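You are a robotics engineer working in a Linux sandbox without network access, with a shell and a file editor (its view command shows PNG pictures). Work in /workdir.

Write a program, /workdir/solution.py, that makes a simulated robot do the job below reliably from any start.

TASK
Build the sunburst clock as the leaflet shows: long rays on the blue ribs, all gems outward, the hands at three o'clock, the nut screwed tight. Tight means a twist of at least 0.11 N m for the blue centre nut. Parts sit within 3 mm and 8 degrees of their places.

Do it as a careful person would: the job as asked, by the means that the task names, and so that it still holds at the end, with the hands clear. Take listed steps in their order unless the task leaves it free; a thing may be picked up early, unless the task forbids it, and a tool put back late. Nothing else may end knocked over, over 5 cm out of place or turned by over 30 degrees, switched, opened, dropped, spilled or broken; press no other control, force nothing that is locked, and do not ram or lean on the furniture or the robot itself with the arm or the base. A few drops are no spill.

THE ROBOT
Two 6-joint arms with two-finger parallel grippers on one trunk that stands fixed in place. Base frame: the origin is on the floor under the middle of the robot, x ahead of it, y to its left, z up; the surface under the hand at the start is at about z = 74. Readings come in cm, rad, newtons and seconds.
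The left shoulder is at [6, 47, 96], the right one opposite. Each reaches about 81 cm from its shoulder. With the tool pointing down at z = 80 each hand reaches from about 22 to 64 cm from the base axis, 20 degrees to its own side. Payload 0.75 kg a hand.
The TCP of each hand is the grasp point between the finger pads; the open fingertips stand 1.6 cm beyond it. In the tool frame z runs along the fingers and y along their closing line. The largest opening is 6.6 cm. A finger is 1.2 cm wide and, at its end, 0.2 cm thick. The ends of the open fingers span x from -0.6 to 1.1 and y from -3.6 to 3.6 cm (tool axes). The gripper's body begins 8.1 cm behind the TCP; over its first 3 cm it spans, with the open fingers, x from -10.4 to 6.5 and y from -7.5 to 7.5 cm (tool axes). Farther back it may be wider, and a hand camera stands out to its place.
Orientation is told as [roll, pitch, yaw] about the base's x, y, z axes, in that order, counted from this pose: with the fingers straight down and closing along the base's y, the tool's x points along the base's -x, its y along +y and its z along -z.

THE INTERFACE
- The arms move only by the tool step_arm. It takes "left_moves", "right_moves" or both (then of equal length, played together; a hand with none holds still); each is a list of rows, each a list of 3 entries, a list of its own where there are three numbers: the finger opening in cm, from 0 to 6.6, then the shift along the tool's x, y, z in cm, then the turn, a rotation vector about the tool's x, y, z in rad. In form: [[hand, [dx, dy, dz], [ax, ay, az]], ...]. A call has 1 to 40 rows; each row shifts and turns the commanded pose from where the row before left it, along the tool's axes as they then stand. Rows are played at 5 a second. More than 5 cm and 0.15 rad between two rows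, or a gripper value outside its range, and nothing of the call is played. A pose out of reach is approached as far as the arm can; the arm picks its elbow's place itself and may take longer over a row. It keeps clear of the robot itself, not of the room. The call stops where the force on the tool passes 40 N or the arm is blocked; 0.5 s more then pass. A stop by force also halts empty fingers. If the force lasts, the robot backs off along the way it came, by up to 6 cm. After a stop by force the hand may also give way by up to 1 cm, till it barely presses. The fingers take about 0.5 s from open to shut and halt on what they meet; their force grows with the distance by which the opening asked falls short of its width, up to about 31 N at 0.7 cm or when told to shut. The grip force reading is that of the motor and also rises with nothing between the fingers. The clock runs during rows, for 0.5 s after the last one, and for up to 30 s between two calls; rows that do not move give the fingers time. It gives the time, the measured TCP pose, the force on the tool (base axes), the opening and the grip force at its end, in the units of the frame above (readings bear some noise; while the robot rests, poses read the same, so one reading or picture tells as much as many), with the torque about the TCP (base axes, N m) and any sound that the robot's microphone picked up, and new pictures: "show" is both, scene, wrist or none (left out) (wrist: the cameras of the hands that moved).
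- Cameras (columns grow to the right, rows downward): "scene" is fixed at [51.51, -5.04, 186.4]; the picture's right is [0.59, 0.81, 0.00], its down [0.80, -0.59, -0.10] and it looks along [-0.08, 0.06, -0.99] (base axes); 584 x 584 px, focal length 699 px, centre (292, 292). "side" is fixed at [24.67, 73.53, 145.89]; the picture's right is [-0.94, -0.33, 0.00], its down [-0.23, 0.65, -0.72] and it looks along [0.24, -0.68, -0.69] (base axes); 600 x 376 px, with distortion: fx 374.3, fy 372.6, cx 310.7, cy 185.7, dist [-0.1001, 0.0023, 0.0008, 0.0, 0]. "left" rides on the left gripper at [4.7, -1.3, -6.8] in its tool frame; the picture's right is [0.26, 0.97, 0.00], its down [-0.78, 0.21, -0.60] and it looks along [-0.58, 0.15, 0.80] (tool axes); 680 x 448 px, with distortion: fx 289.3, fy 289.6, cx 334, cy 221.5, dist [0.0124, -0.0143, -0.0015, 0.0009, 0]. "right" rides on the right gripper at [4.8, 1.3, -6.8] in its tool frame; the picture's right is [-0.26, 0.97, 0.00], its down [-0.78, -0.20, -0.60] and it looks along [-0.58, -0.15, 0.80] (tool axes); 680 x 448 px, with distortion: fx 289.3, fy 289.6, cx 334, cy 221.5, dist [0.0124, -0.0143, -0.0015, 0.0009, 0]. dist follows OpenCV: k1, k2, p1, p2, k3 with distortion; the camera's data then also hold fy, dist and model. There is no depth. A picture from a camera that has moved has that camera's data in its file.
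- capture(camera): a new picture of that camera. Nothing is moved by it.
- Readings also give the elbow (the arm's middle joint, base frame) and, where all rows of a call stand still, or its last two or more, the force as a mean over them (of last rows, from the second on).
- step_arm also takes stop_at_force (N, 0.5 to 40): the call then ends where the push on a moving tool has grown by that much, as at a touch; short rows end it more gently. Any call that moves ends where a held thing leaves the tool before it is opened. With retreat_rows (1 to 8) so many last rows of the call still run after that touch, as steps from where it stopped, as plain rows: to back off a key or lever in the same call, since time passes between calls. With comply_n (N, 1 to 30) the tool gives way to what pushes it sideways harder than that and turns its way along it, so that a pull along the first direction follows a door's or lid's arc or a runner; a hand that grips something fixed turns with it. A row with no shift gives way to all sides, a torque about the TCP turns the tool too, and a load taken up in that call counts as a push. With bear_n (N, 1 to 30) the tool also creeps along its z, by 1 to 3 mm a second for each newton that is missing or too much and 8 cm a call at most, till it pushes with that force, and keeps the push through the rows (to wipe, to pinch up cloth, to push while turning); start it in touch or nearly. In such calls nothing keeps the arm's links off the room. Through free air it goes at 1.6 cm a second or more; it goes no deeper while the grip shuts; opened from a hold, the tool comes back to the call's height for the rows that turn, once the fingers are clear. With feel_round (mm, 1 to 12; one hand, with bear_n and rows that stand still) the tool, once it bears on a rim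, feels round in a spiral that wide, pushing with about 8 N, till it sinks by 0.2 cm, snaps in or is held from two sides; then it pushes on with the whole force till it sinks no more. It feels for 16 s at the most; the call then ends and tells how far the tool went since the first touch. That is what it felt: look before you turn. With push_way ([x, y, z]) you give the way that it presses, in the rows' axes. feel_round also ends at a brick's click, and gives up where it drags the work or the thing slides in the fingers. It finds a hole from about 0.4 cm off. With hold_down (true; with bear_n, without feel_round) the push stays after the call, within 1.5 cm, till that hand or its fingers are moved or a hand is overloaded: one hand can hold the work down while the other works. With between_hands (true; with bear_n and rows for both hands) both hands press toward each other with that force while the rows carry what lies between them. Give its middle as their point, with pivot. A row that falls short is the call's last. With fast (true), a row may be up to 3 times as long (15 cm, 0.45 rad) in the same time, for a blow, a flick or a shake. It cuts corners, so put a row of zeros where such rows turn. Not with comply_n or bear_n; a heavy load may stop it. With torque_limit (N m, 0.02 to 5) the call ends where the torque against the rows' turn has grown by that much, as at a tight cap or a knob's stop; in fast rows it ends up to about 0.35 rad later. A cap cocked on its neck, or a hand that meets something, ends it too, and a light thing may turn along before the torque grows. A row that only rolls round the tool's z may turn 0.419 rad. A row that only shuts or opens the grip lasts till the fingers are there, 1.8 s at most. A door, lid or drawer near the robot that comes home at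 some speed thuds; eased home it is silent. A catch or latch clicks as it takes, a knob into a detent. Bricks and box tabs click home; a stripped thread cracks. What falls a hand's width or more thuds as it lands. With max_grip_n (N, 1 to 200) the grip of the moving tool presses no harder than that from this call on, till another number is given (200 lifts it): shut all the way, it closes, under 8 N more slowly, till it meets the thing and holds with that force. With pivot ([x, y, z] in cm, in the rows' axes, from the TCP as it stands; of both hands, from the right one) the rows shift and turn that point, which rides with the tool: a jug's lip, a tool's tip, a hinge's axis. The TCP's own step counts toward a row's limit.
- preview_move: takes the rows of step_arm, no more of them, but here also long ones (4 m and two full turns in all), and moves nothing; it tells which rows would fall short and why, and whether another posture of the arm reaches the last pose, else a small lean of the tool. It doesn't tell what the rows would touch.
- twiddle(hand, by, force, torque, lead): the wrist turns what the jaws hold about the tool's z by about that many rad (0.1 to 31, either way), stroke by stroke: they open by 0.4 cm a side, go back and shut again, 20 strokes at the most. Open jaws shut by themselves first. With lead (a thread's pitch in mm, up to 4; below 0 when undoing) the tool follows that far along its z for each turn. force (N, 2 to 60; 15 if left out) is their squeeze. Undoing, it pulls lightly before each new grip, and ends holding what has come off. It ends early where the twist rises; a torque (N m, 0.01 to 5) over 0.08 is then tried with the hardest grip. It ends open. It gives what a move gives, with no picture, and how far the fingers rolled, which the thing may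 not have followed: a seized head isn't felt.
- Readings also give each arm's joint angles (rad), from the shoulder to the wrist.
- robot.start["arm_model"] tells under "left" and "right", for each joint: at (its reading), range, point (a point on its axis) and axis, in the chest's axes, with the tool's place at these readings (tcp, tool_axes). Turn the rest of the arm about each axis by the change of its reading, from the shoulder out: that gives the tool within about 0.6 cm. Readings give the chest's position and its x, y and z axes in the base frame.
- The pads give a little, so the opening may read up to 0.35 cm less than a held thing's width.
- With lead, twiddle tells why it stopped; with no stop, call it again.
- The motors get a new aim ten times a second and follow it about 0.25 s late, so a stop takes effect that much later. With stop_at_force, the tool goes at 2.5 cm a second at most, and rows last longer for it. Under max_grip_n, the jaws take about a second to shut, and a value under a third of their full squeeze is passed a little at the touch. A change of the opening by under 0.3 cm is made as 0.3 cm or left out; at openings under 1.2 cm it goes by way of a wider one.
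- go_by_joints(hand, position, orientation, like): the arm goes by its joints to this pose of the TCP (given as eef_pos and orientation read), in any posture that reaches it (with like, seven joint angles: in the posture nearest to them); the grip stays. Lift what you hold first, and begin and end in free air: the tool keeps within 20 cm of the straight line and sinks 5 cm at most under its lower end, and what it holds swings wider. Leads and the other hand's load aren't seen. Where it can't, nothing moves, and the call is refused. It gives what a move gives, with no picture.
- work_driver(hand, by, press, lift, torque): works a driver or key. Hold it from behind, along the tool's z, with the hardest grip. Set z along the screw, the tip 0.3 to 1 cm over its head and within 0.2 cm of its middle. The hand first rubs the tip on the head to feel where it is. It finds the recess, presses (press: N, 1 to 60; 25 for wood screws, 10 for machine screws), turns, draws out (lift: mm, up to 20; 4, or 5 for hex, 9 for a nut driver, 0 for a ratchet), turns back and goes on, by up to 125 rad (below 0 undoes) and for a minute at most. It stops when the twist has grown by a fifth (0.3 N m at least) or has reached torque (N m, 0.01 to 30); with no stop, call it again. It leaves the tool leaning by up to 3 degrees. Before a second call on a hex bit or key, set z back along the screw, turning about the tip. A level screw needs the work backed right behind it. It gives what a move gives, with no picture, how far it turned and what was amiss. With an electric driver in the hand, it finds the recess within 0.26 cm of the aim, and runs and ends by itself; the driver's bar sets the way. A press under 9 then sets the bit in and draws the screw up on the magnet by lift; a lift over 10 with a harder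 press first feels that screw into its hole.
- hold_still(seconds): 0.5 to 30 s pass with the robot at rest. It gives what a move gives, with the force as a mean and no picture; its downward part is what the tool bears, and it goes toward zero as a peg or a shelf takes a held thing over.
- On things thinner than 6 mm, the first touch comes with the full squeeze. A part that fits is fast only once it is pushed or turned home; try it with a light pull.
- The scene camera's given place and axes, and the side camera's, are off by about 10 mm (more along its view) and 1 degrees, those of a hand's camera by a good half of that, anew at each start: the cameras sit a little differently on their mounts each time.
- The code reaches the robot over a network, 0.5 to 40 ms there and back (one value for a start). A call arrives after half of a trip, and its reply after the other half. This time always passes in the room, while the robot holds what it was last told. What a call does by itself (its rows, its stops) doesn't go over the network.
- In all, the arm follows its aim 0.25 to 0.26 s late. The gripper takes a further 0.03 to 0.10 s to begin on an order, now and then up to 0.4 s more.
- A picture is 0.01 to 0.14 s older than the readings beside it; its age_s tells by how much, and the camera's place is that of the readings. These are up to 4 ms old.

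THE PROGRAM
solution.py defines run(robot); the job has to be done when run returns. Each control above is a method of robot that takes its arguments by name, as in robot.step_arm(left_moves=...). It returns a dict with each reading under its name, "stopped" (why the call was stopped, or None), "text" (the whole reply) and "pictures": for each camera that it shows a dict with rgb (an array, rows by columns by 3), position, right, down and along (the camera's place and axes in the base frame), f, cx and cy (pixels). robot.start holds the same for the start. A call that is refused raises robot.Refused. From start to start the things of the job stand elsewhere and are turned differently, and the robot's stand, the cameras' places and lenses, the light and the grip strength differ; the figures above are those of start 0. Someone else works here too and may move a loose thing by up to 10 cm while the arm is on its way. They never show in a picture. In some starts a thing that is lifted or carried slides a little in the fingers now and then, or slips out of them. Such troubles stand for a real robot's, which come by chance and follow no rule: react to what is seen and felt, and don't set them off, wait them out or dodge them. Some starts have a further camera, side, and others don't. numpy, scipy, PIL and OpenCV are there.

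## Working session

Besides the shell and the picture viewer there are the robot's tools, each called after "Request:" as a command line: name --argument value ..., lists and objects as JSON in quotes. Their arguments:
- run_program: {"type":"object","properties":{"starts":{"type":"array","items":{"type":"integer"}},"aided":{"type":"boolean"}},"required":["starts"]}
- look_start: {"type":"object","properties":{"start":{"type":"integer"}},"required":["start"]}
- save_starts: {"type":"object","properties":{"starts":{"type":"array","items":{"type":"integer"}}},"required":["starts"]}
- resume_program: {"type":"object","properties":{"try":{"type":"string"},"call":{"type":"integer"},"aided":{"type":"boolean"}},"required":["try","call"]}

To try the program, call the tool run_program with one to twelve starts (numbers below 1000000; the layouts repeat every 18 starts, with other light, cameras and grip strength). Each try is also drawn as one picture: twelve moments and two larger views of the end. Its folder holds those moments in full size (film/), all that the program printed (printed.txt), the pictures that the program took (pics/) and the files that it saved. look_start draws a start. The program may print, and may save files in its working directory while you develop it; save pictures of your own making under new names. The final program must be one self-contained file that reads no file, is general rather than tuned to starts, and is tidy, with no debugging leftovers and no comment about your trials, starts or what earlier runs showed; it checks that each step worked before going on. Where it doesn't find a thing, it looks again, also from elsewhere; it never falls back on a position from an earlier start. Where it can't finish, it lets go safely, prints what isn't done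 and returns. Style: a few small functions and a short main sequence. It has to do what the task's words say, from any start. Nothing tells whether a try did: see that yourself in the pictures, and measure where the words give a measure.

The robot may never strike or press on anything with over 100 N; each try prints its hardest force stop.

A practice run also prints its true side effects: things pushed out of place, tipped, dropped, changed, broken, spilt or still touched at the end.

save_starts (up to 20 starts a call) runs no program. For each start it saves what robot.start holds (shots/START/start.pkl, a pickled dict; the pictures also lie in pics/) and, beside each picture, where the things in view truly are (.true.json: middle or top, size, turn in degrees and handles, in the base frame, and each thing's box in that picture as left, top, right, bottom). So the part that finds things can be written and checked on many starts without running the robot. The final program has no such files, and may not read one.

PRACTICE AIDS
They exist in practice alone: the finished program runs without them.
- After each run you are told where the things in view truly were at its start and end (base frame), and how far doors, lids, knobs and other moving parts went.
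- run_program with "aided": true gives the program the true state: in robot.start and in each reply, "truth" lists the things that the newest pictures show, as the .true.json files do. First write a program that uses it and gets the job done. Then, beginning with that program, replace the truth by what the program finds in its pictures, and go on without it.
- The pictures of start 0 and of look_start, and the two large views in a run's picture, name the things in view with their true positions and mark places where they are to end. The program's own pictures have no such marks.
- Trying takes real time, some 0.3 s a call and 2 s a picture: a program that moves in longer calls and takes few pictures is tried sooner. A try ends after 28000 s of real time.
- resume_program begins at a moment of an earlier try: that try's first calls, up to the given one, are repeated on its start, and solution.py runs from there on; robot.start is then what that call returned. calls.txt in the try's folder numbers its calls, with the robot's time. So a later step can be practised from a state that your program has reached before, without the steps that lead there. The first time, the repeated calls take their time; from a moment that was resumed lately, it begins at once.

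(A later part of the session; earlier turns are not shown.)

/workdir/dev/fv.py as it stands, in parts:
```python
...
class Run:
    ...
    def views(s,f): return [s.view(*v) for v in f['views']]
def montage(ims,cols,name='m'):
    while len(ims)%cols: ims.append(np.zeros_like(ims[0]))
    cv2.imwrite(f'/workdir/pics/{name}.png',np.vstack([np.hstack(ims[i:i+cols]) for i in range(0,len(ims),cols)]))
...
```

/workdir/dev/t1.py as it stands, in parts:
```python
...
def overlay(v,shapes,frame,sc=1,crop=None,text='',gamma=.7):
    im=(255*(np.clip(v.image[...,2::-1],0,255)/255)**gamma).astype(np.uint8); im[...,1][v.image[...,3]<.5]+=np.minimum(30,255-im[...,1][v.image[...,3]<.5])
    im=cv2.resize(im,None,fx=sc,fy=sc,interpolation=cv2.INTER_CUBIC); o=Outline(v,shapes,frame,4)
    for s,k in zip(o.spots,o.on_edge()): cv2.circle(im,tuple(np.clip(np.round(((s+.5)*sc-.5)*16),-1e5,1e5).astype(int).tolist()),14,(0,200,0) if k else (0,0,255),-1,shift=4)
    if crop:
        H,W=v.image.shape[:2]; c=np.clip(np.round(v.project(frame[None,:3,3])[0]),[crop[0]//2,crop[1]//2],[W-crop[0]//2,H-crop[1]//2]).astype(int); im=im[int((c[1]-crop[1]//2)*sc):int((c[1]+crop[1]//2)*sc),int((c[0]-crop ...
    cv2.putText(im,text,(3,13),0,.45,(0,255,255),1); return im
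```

```bash
cd /workdir && for s in 0 12 8; do echo == $s; grep -v "stops so far: ., the hardest at .. N'\]$" runs/018_start$s/trace.txt | awk '/NEXT nut/{f=1} f' | grep "screw\|OVER\|TIGHT\|MISHAP\|lower\|BUILT\|grip 0" | cut -c1-130 | head -72; done
```

```text
== 0
[100 230s]    grip 0 2.21 [43.11 25.93 76.79]
[106 243s]    lower 0.12 span 59.0
[108 248s]    screw False 8 torque -0.01 nut [ 0.1   0.13 -0.04] w 2.17 tilt 13
[111 252s] BUILT nut 4
[116 268s]    grip 0 2.21 [43.7  -1.41 83.85]
[117 274s]    screw False 12 torque 0.04 nut [ 0.25 -0.23 -0.05] w 2.17 tilt 12
[122 287s]    grip 0 2.26 [43.72 -1.59 83.75]
[123 295s]    screw False 12 torque -0.03 nut [ 0.07 -0.05 -0.17] w 2.25 tilt 12
[128 308s]    grip 0 2.29 [43.6  -1.54 83.32]
[129 314s]    screw False 12 torque 0.02 nut [ 0.15 -0.09 -0.49] w 2.29 tilt 12
[134 325s]    grip 0 2.17 [43.65 -1.46 83.92]
[135 331s]    screw False 12 torque -0.05 nut [ 0.08 -0.19  0.04] w 2.17 tilt 11
[140 342s]    grip 0 2.28 [43.57 -1.42 83.82]
[141 349s]    screw False 12 torque 0.01 nut [ 0.3  -0.14 -0.09] w 2.26 tilt 11
[146 361s]    grip 0 2.31 [43.62 -1.47 83.77]
[147 367s]    screw False 12 torque -0.02 nut [ 0.2  -0.14 -0.1 ] w 2.31 tilt 12
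[152 379s]    grip 0 2.23 [43.65 -1.45 83.94]
[153 387s]    screw False 12 torque -0.01 nut [ 0.2  -0.1   0.06] w 2.17 tilt 12
[158 399s]    grip 0 2.29 [43.7  -1.44 84.01]
[159 406s]    screw False 12 torque -0.02 nut [ 0.17 -0.13  0.06] w 2.28 tilt 12
[164 418s]    grip 0 2.31 [43.66 -1.49 84.26]
[165 423s]    screw False 12 torque -0.00 nut [ 0.19 -0.11  0.38] w 2.31 tilt 12
[170 435s]    grip 0 2.22 [43.68 -1.46 84.07]
[171 441s]    screw False 12 torque -0.04 nut [ 0.2  -0.12  0.18] w 2.22 tilt 12
[176 453s]    grip 0 2.29 [43.66 -1.47 83.83]
[177 459s]    screw False 12 torque -0.02 nut [ 0.15 -0.09 -0.05] w 2.28 tilt 11
[182 471s]    grip 0 2.26 [43.82 -1.52 84.37]
[183 477s]    screw False 12 torque -0.04 nut [0.1  0.02 0.56] w 2.26 tilt 12
[188 489s]    grip 0 2.23 [43.66 -1.5  83.86]
[189 497s]    screw False 12 torque 0.02 nut [ 0.07 -0.07  0.01] w 2.23 tilt 11
[194 509s]    grip 0 2.26 [43.71 -1.47 83.41]
[195 516s] MISHAP stopped in row 25 (right hand): the held thing left the tool; the commanded pose is now the measured one
[205 527s]    screw False 12 torque -0.02 nut [-1.57  0.34 -0.34] w 0.0 tilt 11
[210 539s]    grip 0 2.26 [43.73 -1.47 83.98]
[211 548s] MISHAP stopped in row 25 (right hand): the held thing left the tool; the commanded pose is now the measured one
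[221 559s]    screw False 12 torque 0.02 nut [-1.43  0.53 -0.2 ] w 0.0 tilt 11
[226 572s]    grip 0 2.29 [43.62 -1.45 83.64]
[227 577s]    screw False 12 torque 0.36 nut [ 0.54 -0.29 -0.21] w 2.29 tilt 13
[228 580s] TIGHT False
[232 590s]    grip 0 2.29 [43.69 -1.47 83.73]
[233 596s] MISHAP stopped in row 25 (right hand): the held thing left the tool; the commanded pose is now the measured one
[243 607s]    screw False 12 torque 0.01 nut [-1.49  0.52 -0.33] w 0.0 tilt 12
[248 620s]    grip 0 2.31 [43.7 -1.5 83.7]
[249 625s] MISHAP stopped in row 21 (right hand): the held thing left the tool; the commanded pose is now the measured one
[259 636s]    screw False 12 torque 0.03 nut [-1.04  0.88  0.01] w 0.0 tilt 11
[264 648s]    grip 0 2.31 [43.68 -1.38 83.74]
[265 656s] MISHAP stopped in row 25 (right hand): the held thing left the tool; the commanded pose is now the measured one
[275 667s]    screw False 12 torque -0.01 nut [-1.45  0.61 -0.53] w 0.0 tilt 11
[280 680s]    grip 0 2.31 [43.65 -1.4  84.17]
[281 688s]    screw False 12 torque 0.30 nut [-0.35  0.26  0.38] w 2.15 tilt 12
[286 701s]    grip 0 2.33 [43.66 -1.31 84.13]
[287 706s]    screw False 12 torque 0.30 nut [-0.37  0.25  0.34] w 2.15 tilt 12
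[292 719s]    grip 0 2.33 [43.67 -1.44 84.11]
[293 720s] MISHAP stopped in row 2 (right hand): the torque grew by the amount asked; the commanded pose is now the measured one
[296 723s]    screw True 12 torque 0.22 nut [-0.19  0.29  0.34] w 2.29 tilt 12
[299 727s] TIGHT True
[303 733s]    grip 0 2.33 [43.76 -1.52 83.84]
[304 734s] OVER j6 -1.57/-1.51 torque 0.29
[305 736s] OVER j6 -1.52/-1.46 torque 0.19
[306 737s] OVER j6 -1.45/-1.40 torque 0.15
[307 738s] OVER j6 -1.40/-1.34 torque 0.16
[308 739s] OVER j6 -1.34/-1.28 torque 0.14
[309 740s] OVER j6 -1.29/-1.23 torque 0.24
[310 741s] OVER j6 -1.25/-1.17 torque 0.31
[311 742s] OVER j6 -1.19/-1.11 torque 0.42
[312 743s] OVER j6 -1.13/-1.04 torque 0.42
[313 744s] OVER j6 -1.06/-0.98 torque 0.36
[314 746s] OVER j6 -1.01/-0.92 torque 0.38
[315 747s] OVER j6 -0.94/-0.86 torque 0.35
[316 748s] OVER j6 -0.88/-0.79 torque 0.37
[317 749s] OVER j6 -0.81/-0.73 torque 0.29
[318 750s] OVER j6 -0.73/-0.66 torque 0.34
== 12
[140 289s]    grip 0 2.19 [47.97 23.06 76.96]
[145 298s]    lower 0.14 span 58.3
[147 303s]    screw False 7 torque -0.06 nut [ 0.15  0.02 -0.02] w 2.18 tilt 12
[150 306s] BUILT nut 4
[154 315s]    grip 0 2.26 [48.81  3.79 83.85]
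[155 319s]    screw False 9 torque -0.08 nut [-0.02  0.08  0.11] w 2.18 tilt 18
[160 329s]    grip 0 2.26 [48.9   3.86 84.01]
[161 333s]    screw False 9 torque -0.05 nut [-0.1  -0.28  0.1 ] w 2.23 tilt 19
[166 344s]    grip 0 2.31 [48.84  3.81 83.82]
[167 348s]    screw False 9 torque -0.09 nut [-0.   -0.19 -0.03] w 2.31 tilt 18
[172 359s]    grip 0 2.23 [48.81  3.82 84.18]
[173 363s]    screw False 9 torque -0.06 nut [-0.   -0.14  0.26] w 2.19 tilt 18
[178 373s]    grip 0 2.28 [48.96  3.79 84.39]
[179 378s]    screw False 9 torque -0.06 nut [-0.07 -0.28  0.49] w 2.3 tilt 18
[184 388s]    grip 0 2.31 [48.72  3.77 83.89]
[185 392s]    screw False 9 torque -0.07 nut [-0.02  0.08  0.09] w 2.31 tilt 18
[190 403s]    grip 0 2.19 [48.78  3.81 84.04]
[191 408s]    screw False 9 torque -0.10 nut [-0.   -0.12  0.16] w 2.18 tilt 18
[196 419s]    grip 0 2.28 [48.86  3.83 83.93]
[197 423s]    screw False 9 torque -0.08 nut [-0.08 -0.18  0.03] w 2.24 tilt 18
[202 434s]    grip 0 2.31 [48.72  3.8  83.8 ]
[203 439s]    screw False 9 torque -0.07 nut [-0.03 -0.11 -0.13] w 2.31 tilt 18
[208 449s]    grip 0 2.23 [48.88  3.84 83.9 ]
[209 454s]    screw False 9 torque -0.06 nut [-0.06 -0.15  0.05] w 2.18 tilt 18
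[214 464s]    grip 0 2.3 [48.94  3.86 84.24]
[215 469s]    screw False 9 torque -0.06 nut [-0.11 -0.28  0.32] w 2.3 tilt 18
[220 479s]    grip 0 2.31 [48.88  3.84 84.22]
[221 484s]    screw False 9 torque -0.08 nut [-0.1  -0.23  0.31] w 2.31 tilt 18
[226 494s]    grip 0 2.24 [48.85  3.8  83.95]
[227 499s]    screw False 9 torque -0.07 nut [-0.03 -0.15  0.1 ] w 2.23 tilt 18
[232 510s]    grip 0 2.3 [48.77  3.8  83.99]
[233 515s]    screw False 9 torque -0.05 nut [-0.01 -0.1   0.11] w 2.3 tilt 18
[238 525s]    grip 0 2.31 [48.81  3.83 84.  ]
[239 530s]    screw False 9 torque -0.05 nut [-0.08 -0.15  0.07] w 2.31 tilt 18
[244 540s]    grip 0 2.24 [48.87  3.81 84.25]
[245 545s]    screw False 9 torque -0.06 nut [-0.04 -0.23  0.35] w 2.24 tilt 19
[250 556s]    grip 0 2.3 [48.86  3.78 84.16]
[251 560s]    screw False 9 torque -0.05 nut [-0.07 -0.24  0.24] w 2.3 tilt 18
[256 570s]    grip 0 2.31 [48.9   3.83 84.08]
[257 575s]    screw False 9 torque -0.07 nut [-0.1  -0.26  0.18] w 2.31 tilt 18
[262 585s]    grip 0 2.24 [48.89  3.82 84.08]
[263 591s] MISHAP stopped in row 19 (left hand): the held thing left the tool; the commanded pose is now the measured one
[273 602s]    screw False 9 torque -0.03 nut [-0.05  1.78 -0.2 ] w 0.0 tilt 17
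[278 613s]    grip 0 2.31 [48.88  3.8  84.32]
[279 616s] MISHAP stopped in row 5 (left hand): the torque grew by the amount asked; the commanded pose is now the measured one
[282 619s]    screw True 9 torque 0.23 nut [-0.06  0.01  0.53] w 2.21 tilt 18
[285 622s] TIGHT True
[289 628s]    grip 0 2.28 [48.96  3.77 84.42]
[290 630s] OVER j6 -1.14/-1.10 torque 0.24
[291 631s] OVER j6 -1.08/-1.05 torque 0.26
[292 632s] OVER j6 -1.02/-0.99 torque 0.16
[293 633s] OVER j6 -0.96/-0.93 torque 0.15
[294 634s] OVER j6 -0.89/-0.86 torque 0.07
[295 636s] OVER j6 -0.82/-0.80 torque 0.06
[296 637s] OVER j6 -0.76/-0.73 torque 0.20
[297 638s] OVER j6 -0.70/-0.66 torque 0.20
[298 639s] OVER j6 -0.64/-0.59 torque 0.24
[299 640s] OVER j6 -0.57/-0.52 torque 0.26
[300 641s] OVER j6 -0.49/-0.44 torque 0.23
[301 642s] OVER j6 -0.41/-0.36 torque 0.25
[302 644s] OVER j6 -0.34/-0.29 torque 0.35
[303 645s] OVER j6 -0.25/-0.21 torque 0.23
[304 646s] OVER j6 -0.17/-0.13 torque 0.21
[305 647s] OVER j6 -0.10/-0.04 torque 0.23
[306 648s] OVER j6 -0.01/0.04 torque 0.20
[307 649s] OVER j6 0.08/0.12 torque 0.14
[308 651s] OVER j6 0.16/0.20 torque 0.21
[309 652s] OVER j6 0.24/0.28 torque 0.11
[310 653s] OVER j6 0.33/0.36 torque 0.12
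[311 654s] OVER j6 0.40/0.44 torque 0.09
[312 656s] OVER j6 0.47/0.52 torque 0.15
[313 657s] OVER j6 0.54/0.59 torque 0.22
== 8
[135 301s]    grip 0 2.26 [45.65 32.34 76.65]
[140 311s]    lower 0.05 span 57.9
[142 320s]    screw False 19 torque 0.03 nut [-0.17 -0.03 -0.33] w 2.16 tilt 1
[145 324s] BUILT nut 4
[150 338s]    grip 0 2.16 [43.46  3.72 83.41]
[151 346s]    screw False 19 torque 0.05 nut [-0.34 -0.21 -0.45] w 2.16 tilt 1
[157 361s]    grip 0 2.16 [43.47  3.54 83.89]
[158 364s] MISHAP stopped in row 7 (left hand): the torque grew by the amount asked; the commanded pose is now the measured one
[168 375s]    screw False 19 torque 0.07 nut [0.01 0.08 0.02] w 2.16 tilt 0
[173 384s]    grip 0 2.29 [43.42  3.62 83.71]
[174 389s] MISHAP stopped in row 14 (left hand): the torque grew by the amount asked; the commanded pose is now the measured one
[184 400s]    screw False 19 torque 0.02 nut [ 0.03  0.03 -0.12] w 2.29 tilt 1
[189 410s]    grip 0 2.31 [43.56  3.46 84.06]
[190 420s]    screw False 19 torque 0.01 nut [-0.   -0.07  0.11] w 2.31 tilt 1
[196 435s]    grip 0 2.31 [43.48  3.68 83.87]
[197 436s] MISHAP stopped in row 4 (left hand): the torque grew by the amount asked; the commanded pose is now the measured one
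[207 448s]    screw False 19 torque 0.02 nut [ 0.02  0.13 -0.02] w 2.31 tilt 1
[212 456s]    grip 0 2.26 [43.49  3.64 83.62]
[213 469s]    screw False 19 torque 0.03 nut [-0.18 -0.07 -0.14] w 2.21 tilt 1
[219 484s]    grip 0 2.21 [43.47  3.73 83.68]
[220 493s]    screw False 19 torque 0.02 nut [-0.29 -0.18 -0.25] w 2.18 tilt 0
[226 508s]    grip 0 2.16 [43.51  3.64 83.78]
[227 509s] MISHAP stopped in row 4 (left hand): the torque grew by the amount asked; the commanded pose is now the measured one
[237 520s]    screw False 19 torque 0.01 nut [-0.01  0.13 -0.09] w 2.16 tilt 0
[242 529s]    grip 0 2.31 [43.46  3.54 83.87]
[243 530s] MISHAP stopped in row 4 (left hand): the torque grew by the amount asked; the commanded pose is now the measured one
[253 541s]    screw False 19 torque 0.04 nut [ 0.01  0.1  -0.03] w 2.31 tilt 0
[258 549s]    grip 0 2.29 [43.53  3.67 83.72]
[259 557s]    screw False 19 torque 0.02 nut [-0.2  -0.15 -0.21] w 2.29 tilt 0
[260 559s] TIGHT False
[265 572s]    grip 0 2.29 [43.53  3.65 83.73]
[266 581s]    screw False 19 torque -0.02 nut [-0.27 -0.19 -0.22] w 2.26 tilt 0
[272 596s]    grip 0 2.26 [43.5   3.63 83.84]
[273 602s] MISHAP stopped in row 16 (left hand): the torque grew by the amount asked; the commanded pose is now the measured one
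[283 613s]    screw False 19 torque 0.02 nut [ 0.08 -0.11 -0.05] w 2.26 tilt 1
[288 623s]    grip 0 2.21 [43.48  3.58 83.49]
[289 631s] MISHAP stopped in row 26 (left hand): the held thing left the tool; the commanded pose is now the measured one
[299 643s]    screw False 19 torque 0.02 nut [ 0.14  0.81 -0.06] w 0.0 tilt 1
[304 656s]    grip 0 2.18 [43.85  3.84 83.8 ]
[305 660s] MISHAP stopped in row 8 (left hand): the held thing left the tool; the commanded pose is now the measured one
[315 671s]    screw False 19 torque -0.00 nut [1.95 0.82 0.06] w 0.0 tilt 1
[320 680s]    grip 0 2.21 [43.92  3.82 83.77]
[321 684s] MISHAP stopped in row 10 (left hand): the held thing left the tool; the commanded pose is now the measured one
[331 695s]    screw False 19 torque -0.02 nut [2.15 0.65 0.1 ] w 0.0 tilt 1
[336 705s]    grip 0 2.08 [43.82  3.95 83.62]
[337 706s] MISHAP stopped in row 3 (left hand): the torque grew by the amount asked; the commanded pose is now the measured one
[344 714s] MISHAP stopped in row 3 (left hand): the held thing left the tool; the commanded pose is now the measured one
[352 734s]    grip 0 2.24 [43.8   3.74 83.99]
[353 735s] MISHAP stopped in row 3 (left hand): the torque grew by the amount asked; the commanded pose is now the measured one
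[362 745s] MISHAP stopped in row 3 (left hand): the held thing left the tool; the commanded pose is now the measured one
[383 785s]    grip 0 2.13 [43.92  3.86 83.82]
[384 789s] MISHAP stopped in row 8 (left hand): the held thing left the tool; the commanded pose is now the measured one
[394 800s]    screw False 19 torque -0.00 nut [1.98 0.8  0.05] w 0.0 tilt 1
[399 809s]    grip 0 2.08 [43.91  3.99 83.72]
[400 811s] MISHAP stopped in row 4 (left hand): the torque grew by the amount asked; the commanded pose is now the measured one
[403 814s] MISHAP stopped in row 3 (left hand): the held thing left the tool; the commanded pose is now the measured one
[411 834s]    grip 0 2.08 [43.85  3.86 83.55]
[412 836s] MISHAP stopped in row 7 (left hand): the held thing left the tool; the commanded pose is now the measured one
[422 847s]    screw False 19 torque 0.02 nut [ 1.91  0.9  -0.21] w 0.0 tilt 1
[427 857s]    grip 0 2.21 [43.93  3.78 83.85]
[428 860s] MISHAP stopped in row 10 (left hand): the held thing left the tool; the commanded pose is now the measured one
[438 871s]    screw False 19 torque 0.03 nut [1.96 0.72 0.22] w 0.0 tilt 1
[443 881s]    grip 0 2.03 [43.82  3.93 83.61]
[444 882s] MISHAP stopped in row 3 (left hand): the torque grew by the amount asked; the commanded pose is now the measured one
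[450 889s] MISHAP stopped in row 3 (left hand): the held thing left the tool; the commanded pose is now the measured one
[458 908s]    grip 0 2.16 [43.84  3.79 84.07]
[459 910s] MISHAP stopped in row 6 (left hand): the torque grew by the amount asked; the commanded pose is now the measured one
[469 922s]    screw False 19 torque -0.02 nut [1.64 0.76 0.42] w 0.0 tilt 1
[474 931s]    grip 0 2.11 [43.87  3.88 83.82]
[475 934s] MISHAP stopped in row 7 (left hand): the held thing left the tool; the commanded pose is now the measured one
[485 945s]    screw False 19 torque -0.00 nut [1.85 0.84 0.12] w 0.0 tilt 1
[490 954s]    grip 0 2.13 [43.89  3.84 83.73]
```

```bash
cd /workdir && grep -n "force on the tool" -B8 runs/018_start12/trace.txt | grep -v "^--" | cut -c1-220 | head -60; grep -il "crack\|sound\|thud\|click" runs/01*/trace.txt; grep -ih "crack\|sound\|thud\|click" runs/018*/trace.txt | cut -c1-250 | head; cat runs/018_start0/printed.txt
```

```text
72-[61 143s]       glide right [ 57.75 -38.41  77.03] err mm [ 0.1   1.62 -0.08] deg [0.11 0.27 0.28] lag [-3.54  2.86 -2.01] F [-7.2, -0.8, 3.3]
73-[62 145s]    grip 0 2.07 [ 57.93 -38.58  77.04]
74-[64 150s]       fit look_at_held held 1 sup 0.26 sc 17 at [49.03  3.82 85.62] moved [ 0.31 -0.03 -0.04  0.27  2.97 -3.12]
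75-[64 150s]       fit look_at_held held 1 sup 0.41 sc 63 at [47.74  3.21 86.66] moved [ 1.05  0.47 -1.56 -0.55 -8.85 -8.2 ]
76-[64 150s]       fit follow_clock clock 1 sup 0.87 sc 312 at [49.26  3.73 77.05] moved [ 0.09 -0.1  -0.11 -0.   -0.02 -0.38]
77-[66 154s]       fit look_at_held held 1 sup 0.10 sc -10 at [48.38 -9.94 76.92] moved [ 0.17  0.01  0.03 -0.12 -2.64  0.8 ]
78-[66 154s]       fit look_at_held held 1 sup 0.26 sc 36 at [47.92 -9.09 78.09] moved [-1.09 -0.09 -0.8  -0.25 -6.77 -6.57]
79-[67 156s]       glide right [ 48.38 -10.48  75.61] err mm [ 0.11  7.6  11.81] deg [ 1.4 -0.7  0.2] lag [ 2.44  7.3  18.06] F [0.2, 1.2, 17.3]
80:[68 158s] !! step_arm stopped in row 4 (right hand): the force on the tool passed its limit at 40 N (the readings are from after the stop); the commanded pose is now the measured one ['stops so far: 1, the hardest at 
81-[68 158s]    rebase [ 1.9   0.92  3.53 -2.7   1.69  0.74]
82:[68 158s] MISHAP stopped in row 4 (right hand): the force on the tool passed its limit at 40 N (the readings are from after the stop); the commanded pose is now the measured one
83-[69 160s] !! step_arm None ['stops so far: 1, the hardest at 40 N']
84-[70 160s]       fit look_at_held held 1 sup 0.05 sc 12 at [ 48.51 -10.55  75.86] moved [-0.02  0.02  0.1   0.21 -0.99  0.88]
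85-[70 160s]       fit look_at_held held 1 sup 0.09 sc 4 at [48.16 -9.35 76.4 ] moved [-1.31 -0.25 -0.24 -4.41 16.94  4.44]
86-[71 162s] !! step_arm None ['stops so far: 1, the hardest at 40 N']
87-[71 162s]       glide right [ 48.41 -10.48  75.7 ] err mm [ 2.32  0.21 10.76] deg [ 0.65  0.01 -0.44] lag [ 4.1   0.79 16.04] F [-12.5, -10.6, 16.5]
88:[72 163s] !! step_arm stopped in row 3 (right hand): the force on the tool passed its limit at 40 N (the readings are from after the stop); the commanded pose is now the measured one ['stops so far: 2, the hardest at 
89-[72 163s]    rebase [ 0.49  1.07  3.51 -2.75  1.1  -0.54]
90:[72 163s] MISHAP stopped in row 3 (right hand): the force on the tool passed its limit at 40 N (the readings are from after the stop); the commanded pose is now the measured one
91-[73 167s] !! step_arm None ['stops so far: 2, the hardest at 40 N']
92-[74 167s]       fit look_at_held held 1 sup 0.11 sc 15 at [ 49.12 -10.45  76.15] moved [-0.08 -0.03 -0.   -0.01  1.62 -2.48]
93-[74 167s]       fit look_at_held held 1 sup 0.06 sc -3 at [ 48.43 -11.47  75.55] moved [ 1.23  0.04  0.4   1.07  6.81 -0.23]
94-[75 168s] !! step_arm None ['stops so far: 2, the hardest at 40 N']
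95-[75 168s]       glide right [ 49.16 -10.73  75.69] err mm [ 3.52  4.52 11.71] deg [ 0.72 -0.53 -0.02] lag [ 3.2   6.6  17.93] F [-0.4, -0.4, 18.2]
96-[76 170s] !! step_arm None ['stops so far: 2, the hardest at 40 N']
97-[76 170s]       glide right [ 49.16 -10.73  74.89] err mm [ 5.63  5.54 19.57] deg [ 1.44 -1.49 -0.7 ] lag [ 9.   12.36 37.38] F [-5.2, -4.8, 36.6]
98:[77 170s] !! step_arm stopped in row 1 (right hand): the force on the tool passed its limit at 45 N (the readings are from after the stop); the commanded pose is now the measured one ['stops so far: 3, the hardest at 
99-[77 170s]    rebase [ 2.46 -0.5   3.32 -0.46  3.51  0.07]
100:[77 170s] MISHAP stopped in row 1 (right hand): the force on the tool passed its limit at 45 N (the readings are from after the stop); the commanded pose is now the measured one
cpu 19 sim 770.3 calls 332
```

```bash
cd /workdir && awk '/BUILT nut/{f=1} f' runs/018_start0/trace.txt | grep "glide\|grip 0" | cut -c1-190 | head -48; grep -c "held thing left" runs/01[0-4]*/trace.txt runs/00*/trace.txt 2>/dev/null
```

```text
[114 266s]       glide right [43.73 -1.49 84.67] err mm [2.22 1.24 3.81] deg [ 0.54 -0.51 -0.19] lag [ 1.42 -0.42  5.74] F [0.6, 0.5, 2.3]
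[115 267s]       glide right [43.73 -1.49 83.97] err mm [-0.28  0.84 -0.95] deg [-0.2   0.17  0.09] lag [1.2  0.47 4.79] F [1.2, 0.8, 2.8]
[116 268s]    grip 0 2.21 [43.7  -1.41 83.85]
[120 284s]       glide right [43.73 -1.49 84.67] err mm [-0.1   2.85  6.4 ] deg [ 0.54 -0.51  0.27] lag [0.35 1.09 5.46] F [1.2, 1.4, 2.8]
[121 285s]       glide right [43.73 -1.49 83.97] err mm [-0.16 -1.07 -0.54] deg [-0.2   0.09 -0.03] lag [0.24 0.07 4.9 ] F [0.4, 0.1, 3.1]
[122 287s]    grip 0 2.26 [43.72 -1.59 83.75]
[126 305s]       glide right [43.73 -1.49 84.67] err mm [1.22 0.04 1.97] deg [ 0.13 -0.05  0.  ] lag [ 2.13 -0.31  4.94] F [0.6, 1.6, 2.1]
[127 306s]       glide right [43.73 -1.49 83.97] err mm [-0.47 -0.07 -1.44] deg [ 0.01  0.06 -0.07] lag [ 1.66 -0.37  3.51] F [1.8, 1.6, 1.8]
[128 308s]    grip 0 2.29 [43.6  -1.54 83.32]
[132 323s]       glide right [43.73 -1.49 84.67] err mm [1.52 0.64 3.98] deg [ 0.29 -0.04 -0.14] lag [ 2.86 -0.7   1.53] F [12.8, 12.0, -0.9]
[133 324s]       glide right [43.73 -1.49 83.97] err mm [-0.77  0.43 -0.43] deg [ 0.01 -0.18  0.13] lag [ 2.1  -0.26  1.11] F [9.5, 10.2, -0.9]
[134 325s]    grip 0 2.17 [43.65 -1.46 83.92]
[138 340s]       glide right [43.73 -1.49 84.67] err mm [ 0.73 -0.26  1.37] deg [ 0.17  0.07 -0.1 ] lag [ 2.44 -1.    2.84] F [-1.1, -1.8, 1.8]
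[139 341s]       glide right [43.73 -1.49 83.97] err mm [-1.47  0.73 -1.43] deg [-0.03 -0.14  0.08] lag [ 0.97 -0.26  1.42] F [0.8, 0.5, 2.1]
[140 342s]    grip 0 2.28 [43.57 -1.42 83.82]
[144 358s]       glide right [43.73 -1.49 84.67] err mm [-0.17 -1.07 -1.55] deg [-0.04  0.26  0.08] lag [ 2.14 -0.99  1.13] F [4.3, 5.4, 0.9]
[145 359s]       glide right [43.73 -1.49 83.97] err mm [0.23 0.93 1.88] deg [ 0.37 -0.12  0.13] lag [ 2.36 -0.06  3.02] F [-3.8, -3.3, 1.5]
[146 361s]    grip 0 2.31 [43.62 -1.47 83.77]
[150 377s]       glide right [43.73 -1.49 84.67] err mm [-0.37  0.23  2.88] deg [ 0.37 -0.12  0.36] lag [ 1.01 -1.69 -0.57] F [13.6, 14.7, -1.6]
[151 378s]       glide right [43.73 -1.49 83.97] err mm [-0.97  0.13 -0.35] deg [-0.04  0.26  0.25] lag [ 0.02 -1.57 -0.91] F [-10.8, -12.0, 0.3]
[152 379s]    grip 0 2.23 [43.65 -1.45 83.94]
[156 397s]       glide right [43.73 -1.49 84.67] err mm [-0.68  0.13 -0.44] deg [ 0.04  0.18 -0.06] lag [1.33 0.01 1.94] F [-2.3, -1.8, 1.6]
[157 398s]       glide right [43.73 -1.49 83.97] err mm [-0.07  0.93  1.68] deg [ 0.29 -0.21 -0.04] lag [1.25 0.94 3.63] F [1.9, 1.3, 2.6]
[158 399s]    grip 0 2.29 [43.7  -1.44 84.01]
[162 415s]       glide right [43.73 -1.49 84.67] err mm [-2.36 -1.48 -8.97] deg [-0.36  0.48 -0.06] lag [-0.45 -1.61 -6.29] F [6.4, 6.0, 0.5]
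[163 416s]       glide right [43.73 -1.49 83.97] err mm [-0.97 -0.07  2.76] deg [-0.04  0.18  0.01] lag [-1.37 -1.64 -3.54] F [-5.3, -5.8, 0.9]
[164 418s]    grip 0 2.31 [43.66 -1.49 84.26]
[168 433s]       glide right [43.73 -1.49 84.67] err mm [0.81 1.64 7.2 ] deg [ 0.66 -0.23 -0.11] lag [-0.02 -0.29 -1.31] F [13.6, 14.1, -1.8]
[169 434s]       glide right [43.73 -1.49 83.97] err mm [-0.47  0.33  1.37] deg [-0.03 -0.14  0.08] lag [-0.5   0.03  0.07] F [-6.0, -5.7, 1.3]
[170 435s]    grip 0 2.22 [43.68 -1.46 84.07]
[174 451s]       glide right [43.73 -1.49 84.67] err mm [-0.68  0.13  0.56] deg [0.16 0.23 0.21] lag [ 1.25 -0.71 -0.06] F [-0.7, -1.3, 2.1]
[175 452s]       glide right [43.73 -1.49 83.97] err mm [-0.27  0.63 -0.42] deg [ 0.05 -0.22  0.06] lag [ 0.98 -0.08 -0.48] F [-4.6, -5.1, 1.5]
[176 453s]    grip 0 2.29 [43.66 -1.47 83.83]
[180 469s]       glide right [43.73 -1.49 84.67] err mm [-2.09  1.33 -0.24] deg [ 0.01  0.22 -0.05] lag [-1.58 -0.61 -6.1 ] F [10.9, 9.9, -0.5]
[181 470s]       glide right [43.73 -1.49 83.97] err mm [1.53 0.44 5.58] deg [ 0.37 -0.12  0.01] lag [-0.03 -0.17 -0.53] F [0.4, 0.1, 2.2]
[182 471s]    grip 0 2.26 [43.82 -1.52 84.37]
[186 486s]       glide right [43.73 -1.49 84.67] err mm [0.42 0.33 1.67] deg [ 0.29  0.11 -0.11] lag [ 1.02 -0.91 -4.29] F [14.4, 14.7, -1.3]
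[187 487s]       glide right [43.73 -1.49 83.97] err mm [-0.76 -0.27 -2.03] deg [ 0.09 -0.1   0.07] lag [ 0.27 -1.2  -6.31] F [6.1, 6.4, 0.7]
[188 489s]    grip 0 2.23 [43.66 -1.5  83.86]
[192 507s]       glide right [43.73 -1.49 84.67] err mm [-0.38 -0.66  2.25] deg [-0.2   0.25  0.15] lag [ 0.12 -2.22 -2.8 ] F [-8.1, -8.1, 0.7]
[193 508s]       glide right [43.73 -1.49 83.97] err mm [ 0.04  0.23 -5.53] deg [ 0.17 -0.1  -0.11] lag [ 0.16 -1.99 -8.34] F [6.2, 6.0, 0.4]
[194 509s]    grip 0 2.26 [43.71 -1.47 83.41]
[208 537s]       glide right [43.73 -1.49 84.67] err mm [0.32 0.54 3.37] deg [ 0.33  0.08 -0.01] lag [ 2.87 -0.89  6.16] F [-3.1, -2.2, 1.4]
[209 538s]       glide right [43.73 -1.49 83.97] err mm [0.03 0.33 0.36] deg [0.24 0.15 0.31] lag [ 2.9  -0.52  6.52] F [-1.7, -1.6, 1.7]
[210 539s]    grip 0 2.26 [43.73 -1.47 83.98]
[224 569s]       glide right [43.73 -1.49 84.67] err mm [0.12 0.34 3.29] deg [ 0.18 -0.33  0.07] lag [ 1.35 -0.1   6.27] F [2.1, 1.4, 3.2]
[225 570s]       glide right [43.73 -1.49 83.97] err mm [-1.77 -0.17 -3.07] deg [-0.37  0.56  0.06] lag [-0.39 -0.26  3.19] F [-6.2, -6.3, 1.5]
[226 572s]    grip 0 2.29 [43.62 -1.45 83.64]
runs/010_start0/trace.txt:0
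runs/010_start17/trace.txt:0
runs/011_start17/trace.txt:0
runs/012_start17/trace.txt:0
runs/013_start0/trace.txt:0
runs/013_start13/trace.txt:0
runs/013_start14/trace.txt:0
runs/013_start3/trace.txt:0
runs/013_start7/trace.txt:2
runs/013_start8/trace.txt:0
runs/014_start0/trace.txt:0
runs/014_start14/trace.txt:0
runs/014_start3/trace.txt:0
runs/014_start7/trace.txt:0
runs/014_start8/trace.txt:0
runs/008_start0/trace.txt:0
runs/008_start17/trace.txt:0
runs/009_start0/trace.txt:0
runs/009_start17/trace.txt:1
```

```bash
cd /workdir && sed -n 62,125p runs/018_start12/trace.txt | cut -c1-190 | grep -v "stops so far: ., the hardest at .. N'\]$"; cat dev/fv.py; cat dev/ed.py; cat dev/st.py
```

```text
[55 131s] NEXT hour hand
[55 131s] route hour hand [ 58.17 -37.64  75.06] right grip [ 0.18 -0.18  2.  ] tilt 26 to [0. 0.] None
[57 139s]       fit measure hour hand 1 sup 0.87 sc 70 at [ 57.92 -38.29  75.1 ] moved [-0.16  0.32  0.04 -0.06 -0.05  0.27]
[57 139s]       fit measure hour hand 1 sup 0.88 sc 72 at [ 57.88 -38.28  75.12] moved [-0.14  0.28  0.02 -2.12 -0.49  0.18]
[57 139s]    located hour hand [  57.92  -38.29   75.1    -0.09    0.03 -124.73] tilt 0
[57 139s] route hour hand [ 57.92 -38.29  75.1 ] right grip [ 0.18 -0.18  2.  ] tilt 26 to [0. 0.] None
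[59 141s]       fit measure hour hand 2 sup 0.83 sc 153 at [ 58.   -38.37  75.03] moved [ 0.02  0.11 -0.03 -0.01 -0.06  0.12]
[59 141s]       fit measure hour hand 2 sup 0.85 sc 153 at [ 58.   -38.37  75.03] moved [ 0.02  0.11 -0.07 -0.04  0.44  0.48]
[59 141s]    located hour hand [  58.    -38.37   75.03   -0.07   -0.03 -124.62] tilt 0
[60 142s]       glide right [ 57.75 -38.41  77.73] err mm [-2.76  1.23 -3.41] deg [0.12 0.52 0.07] lag [-3.66  1.24 -1.89] F [-5.7, -1.3, 3.7]
[61 143s]       glide right [ 57.75 -38.41  77.03] err mm [ 0.1   1.62 -0.08] deg [0.11 0.27 0.28] lag [-3.54  2.86 -2.01] F [-7.2, -0.8, 3.3]
[62 145s]    grip 0 2.07 [ 57.93 -38.58  77.04]
[64 150s]       fit look_at_held held 1 sup 0.26 sc 17 at [49.03  3.82 85.62] moved [ 0.31 -0.03 -0.04  0.27  2.97 -3.12]
[64 150s]       fit look_at_held held 1 sup 0.41 sc 63 at [47.74  3.21 86.66] moved [ 1.05  0.47 -1.56 -0.55 -8.85 -8.2 ]
[64 150s]       fit follow_clock clock 1 sup 0.87 sc 312 at [49.26  3.73 77.05] moved [ 0.09 -0.1  -0.11 -0.   -0.02 -0.38]
[66 154s]       fit look_at_held held 1 sup 0.10 sc -10 at [48.38 -9.94 76.92] moved [ 0.17  0.01  0.03 -0.12 -2.64  0.8 ]
[66 154s]       fit look_at_held held 1 sup 0.26 sc 36 at [47.92 -9.09 78.09] moved [-1.09 -0.09 -0.8  -0.25 -6.77 -6.57]
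[67 156s]       glide right [ 48.38 -10.48  75.61] err mm [ 0.11  7.6  11.81] deg [ 1.4 -0.7  0.2] lag [ 2.44  7.3  18.06] F [0.2, 1.2, 17.3]
[68 158s] !! step_arm stopped in row 4 (right hand): the force on the tool passed its limit at 40 N (the readings are from after the stop); the commanded pose is now the measured one ['stops
[68 158s]    rebase [ 1.9   0.92  3.53 -2.7   1.69  0.74]
[68 158s] MISHAP stopped in row 4 (right hand): the force on the tool passed its limit at 40 N (the readings are from after the stop); the commanded pose is now the measured one
[70 160s]       fit look_at_held held 1 sup 0.05 sc 12 at [ 48.51 -10.55  75.86] moved [-0.02  0.02  0.1   0.21 -0.99  0.88]
[70 160s]       fit look_at_held held 1 sup 0.09 sc 4 at [48.16 -9.35 76.4 ] moved [-1.31 -0.25 -0.24 -4.41 16.94  4.44]
[71 162s]       glide right [ 48.41 -10.48  75.7 ] err mm [ 2.32  0.21 10.76] deg [ 0.65  0.01 -0.44] lag [ 4.1   0.79 16.04] F [-12.5, -10.6, 16.5]
[72 163s] !! step_arm stopped in row 3 (right hand): the force on the tool passed its limit at 40 N (the readings are from after the stop); the commanded pose is now the measured one ['stops
[72 163s]    rebase [ 0.49  1.07  3.51 -2.75  1.1  -0.54]
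[72 163s] MISHAP stopped in row 3 (right hand): the force on the tool passed its limit at 40 N (the readings are from after the stop); the commanded pose is now the measured one
[74 167s]       fit look_at_held held 1 sup 0.11 sc 15 at [ 49.12 -10.45  76.15] moved [-0.08 -0.03 -0.   -0.01  1.62 -2.48]
[74 167s]       fit look_at_held held 1 sup 0.06 sc -3 at [ 48.43 -11.47  75.55] moved [ 1.23  0.04  0.4   1.07  6.81 -0.23]
[75 168s]       glide right [ 49.16 -10.73  75.69] err mm [ 3.52  4.52 11.71] deg [ 0.72 -0.53 -0.02] lag [ 3.2   6.6  17.93] F [-0.4, -0.4, 18.2]
[76 170s]       glide right [ 49.16 -10.73  74.89] err mm [ 5.63  5.54 19.57] deg [ 1.44 -1.49 -0.7 ] lag [ 9.   12.36 37.38] F [-5.2, -4.8, 36.6]
[77 170s] !! step_arm stopped in row 1 (right hand): the force on the tool passed its limit at 45 N (the readings are from after the stop); the commanded pose is now the measured one ['stops
[77 170s]    rebase [ 2.46 -0.5   3.32 -0.46  3.51  0.07]
[77 170s] MISHAP stopped in row 1 (right hand): the force on the tool passed its limit at 45 N (the readings are from after the stop); the commanded pose is now the measured one
[78 172s]    grip 3.84 3.83 [49.4  -9.79 76.94]
[94 204s] parts 1 built nut(45.5,28.8,15) minute hand(47.8,-33.2,0) hour hand(48.8,-10.7,-90)
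[94 204s] NEXT hour hand
[94 204s] route hour hand [ 48.76 -10.75  75.06] right grip [ 0.18 -0.18  2.  ] tilt 26 to [0. 0.] None
[97 216s]       fit measure hour hand 1 sup 0.94 sc 83 at [ 49.09 -10.81  75.07] moved [-0.11  0.34  0.01 -0.03 -0.05  0.27]
[97 216s]       fit measure hour hand 1 sup 0.94 sc 85 at [ 49.07 -10.81  75.07] moved [-0.11  0.32 -0.03 -3.45 -0.13  0.35]
[97 216s]    located hour hand [ 49.09 -10.81  75.07  -0.06  -0.02 -84.73] tilt 0
[97 216s] route hour hand [ 49.09 -10.81  75.07] right grip [ 0.18 -0.18  2.  ] tilt 26 to [0. 0.] None
[99 218s]       fit measure hour hand 2 sup 0.88 sc 181 at [ 49.15 -10.81  74.98] moved [ 0.    0.06 -0.08 -0.06 -0.09 -0.07]
[99 218s]       fit measure hour hand 2 sup 0.91 sc 181 at [ 49.15 -10.83  74.96] moved [ 0.02  0.06 -0.11 -1.47 -1.62 -1.24]
[99 218s]    located hour hand [ 49.15 -10.81  74.98  -0.12  -0.03 -84.8 ] tilt 0
"""python3 fv.py RUN cols scale w h sel...   sel: n (call number; best fit there) or by=name filter"""
import sys; sys.path.insert(0,'/workdir/dev')
from t1 import *
def loadall(path):
    out=[]; f=open(path,'rb')
    while True:
        try: out.append(pickle.load(f))
        except EOFError: return out
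class Run:
    def __init__(s,run):
        run=run if '/' in run else '/workdir/runs/'+run
        s.log=base.load(run); s.recs=loadall(run+'/fits.pkl'); s.fits=[r for r in s.recs if r['what']=='fit' and r['views'][-1][0]]
    def view(s,n,place,hidden):
        v=View(pic(s.log[n[0]]['reply']['pictures'][n[1]]),place)
        for h in hidden: v.hide(*h)
        return v
    def views(s,f): return [s.view(*v) for v in f['views']]
def montage(ims,cols,name='m'):
    while len(ims)%cols: ims.append(np.zeros_like(ims[0]))
    cv2.imwrite(f'/workdir/pics/{name}.png',np.vstack([np.hstack(ims[i:i+cols]) for i in range(0,len(ims),cols)]))
if __name__=='__main__':
    cols,sc,w,h=int(sys.argv[1]),float(sys.argv[2]),int(sys.argv[3]),int(sys.argv[4]); ims=[]
    for a in sys.argv[5:]:
        if '_start' in a: r=Run(a); continue
        if a.isdigit(): F=[max([f for f in r.fits if f['n']==int(a)],key=lambda f:f['score'])]
        else: F=[f for f in r.fits if all(k in f['by']+' '+f['name'] for k in a.split(','))]
        for f in F: ims.append(overlay(r.views(f)[-1],f['shapes'],f['pose'],sc,(w,h),f"{f['n']} {f['by']} {f['support']:.2f}",gamma=1))
    montage(ims,cols)
class Ed:
    def __init__(s,p): s.p='/workdir/src/'+p; s.t=open(s.p).read()
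    def rep(s,a,b):
        assert s.t.count(a)==1,(s.t.count(a),a); s.t=s.t.replace(a,b)
    def between(s,a,b,new):
        assert s.t.count(a)==1,(s.t.count(a),a); i=s.t.index(a); j=s.t.index(b,i) if b else len(s.t); s.t=s.t[:i]+new+s.t[j:]
    def __enter__(s): return s
    def __exit__(s,e,*a):
        if not e: open(s.p,'w').write(s.t)
import sys,time,types; sys.path.insert(0,'/workdir/dev')
import base
exec(open('/workdir/src/main.py').read()); exec(open('/workdir/src/z_shim.py').read())
def restore(run,n):
    log=base.load('/workdir/runs/'+run); now=[l['reply'] for l in log[:n+1] if 'left_eef_pos' in l['reply']][-1]
    return _restore(types.SimpleNamespace(start=now),run,n)
```

```bash
cd /workdir/dev && python3 - <<'E'
from fv import *
r=Run('018_start12')
ims=[]
for n in (59,64,66):
    F=[f for f in r.fits if f['n']==n and f['name']!='clock']
    for f in F:
        ims.append(overlay(r.views(f)[-1],f['shapes'],f['pose'],2.2,(560,420),f"{f['n']} {f['by']} {f['support']:.2f}",gamma=1))
montage(ims,2)
E
```

```text
(no output)
```

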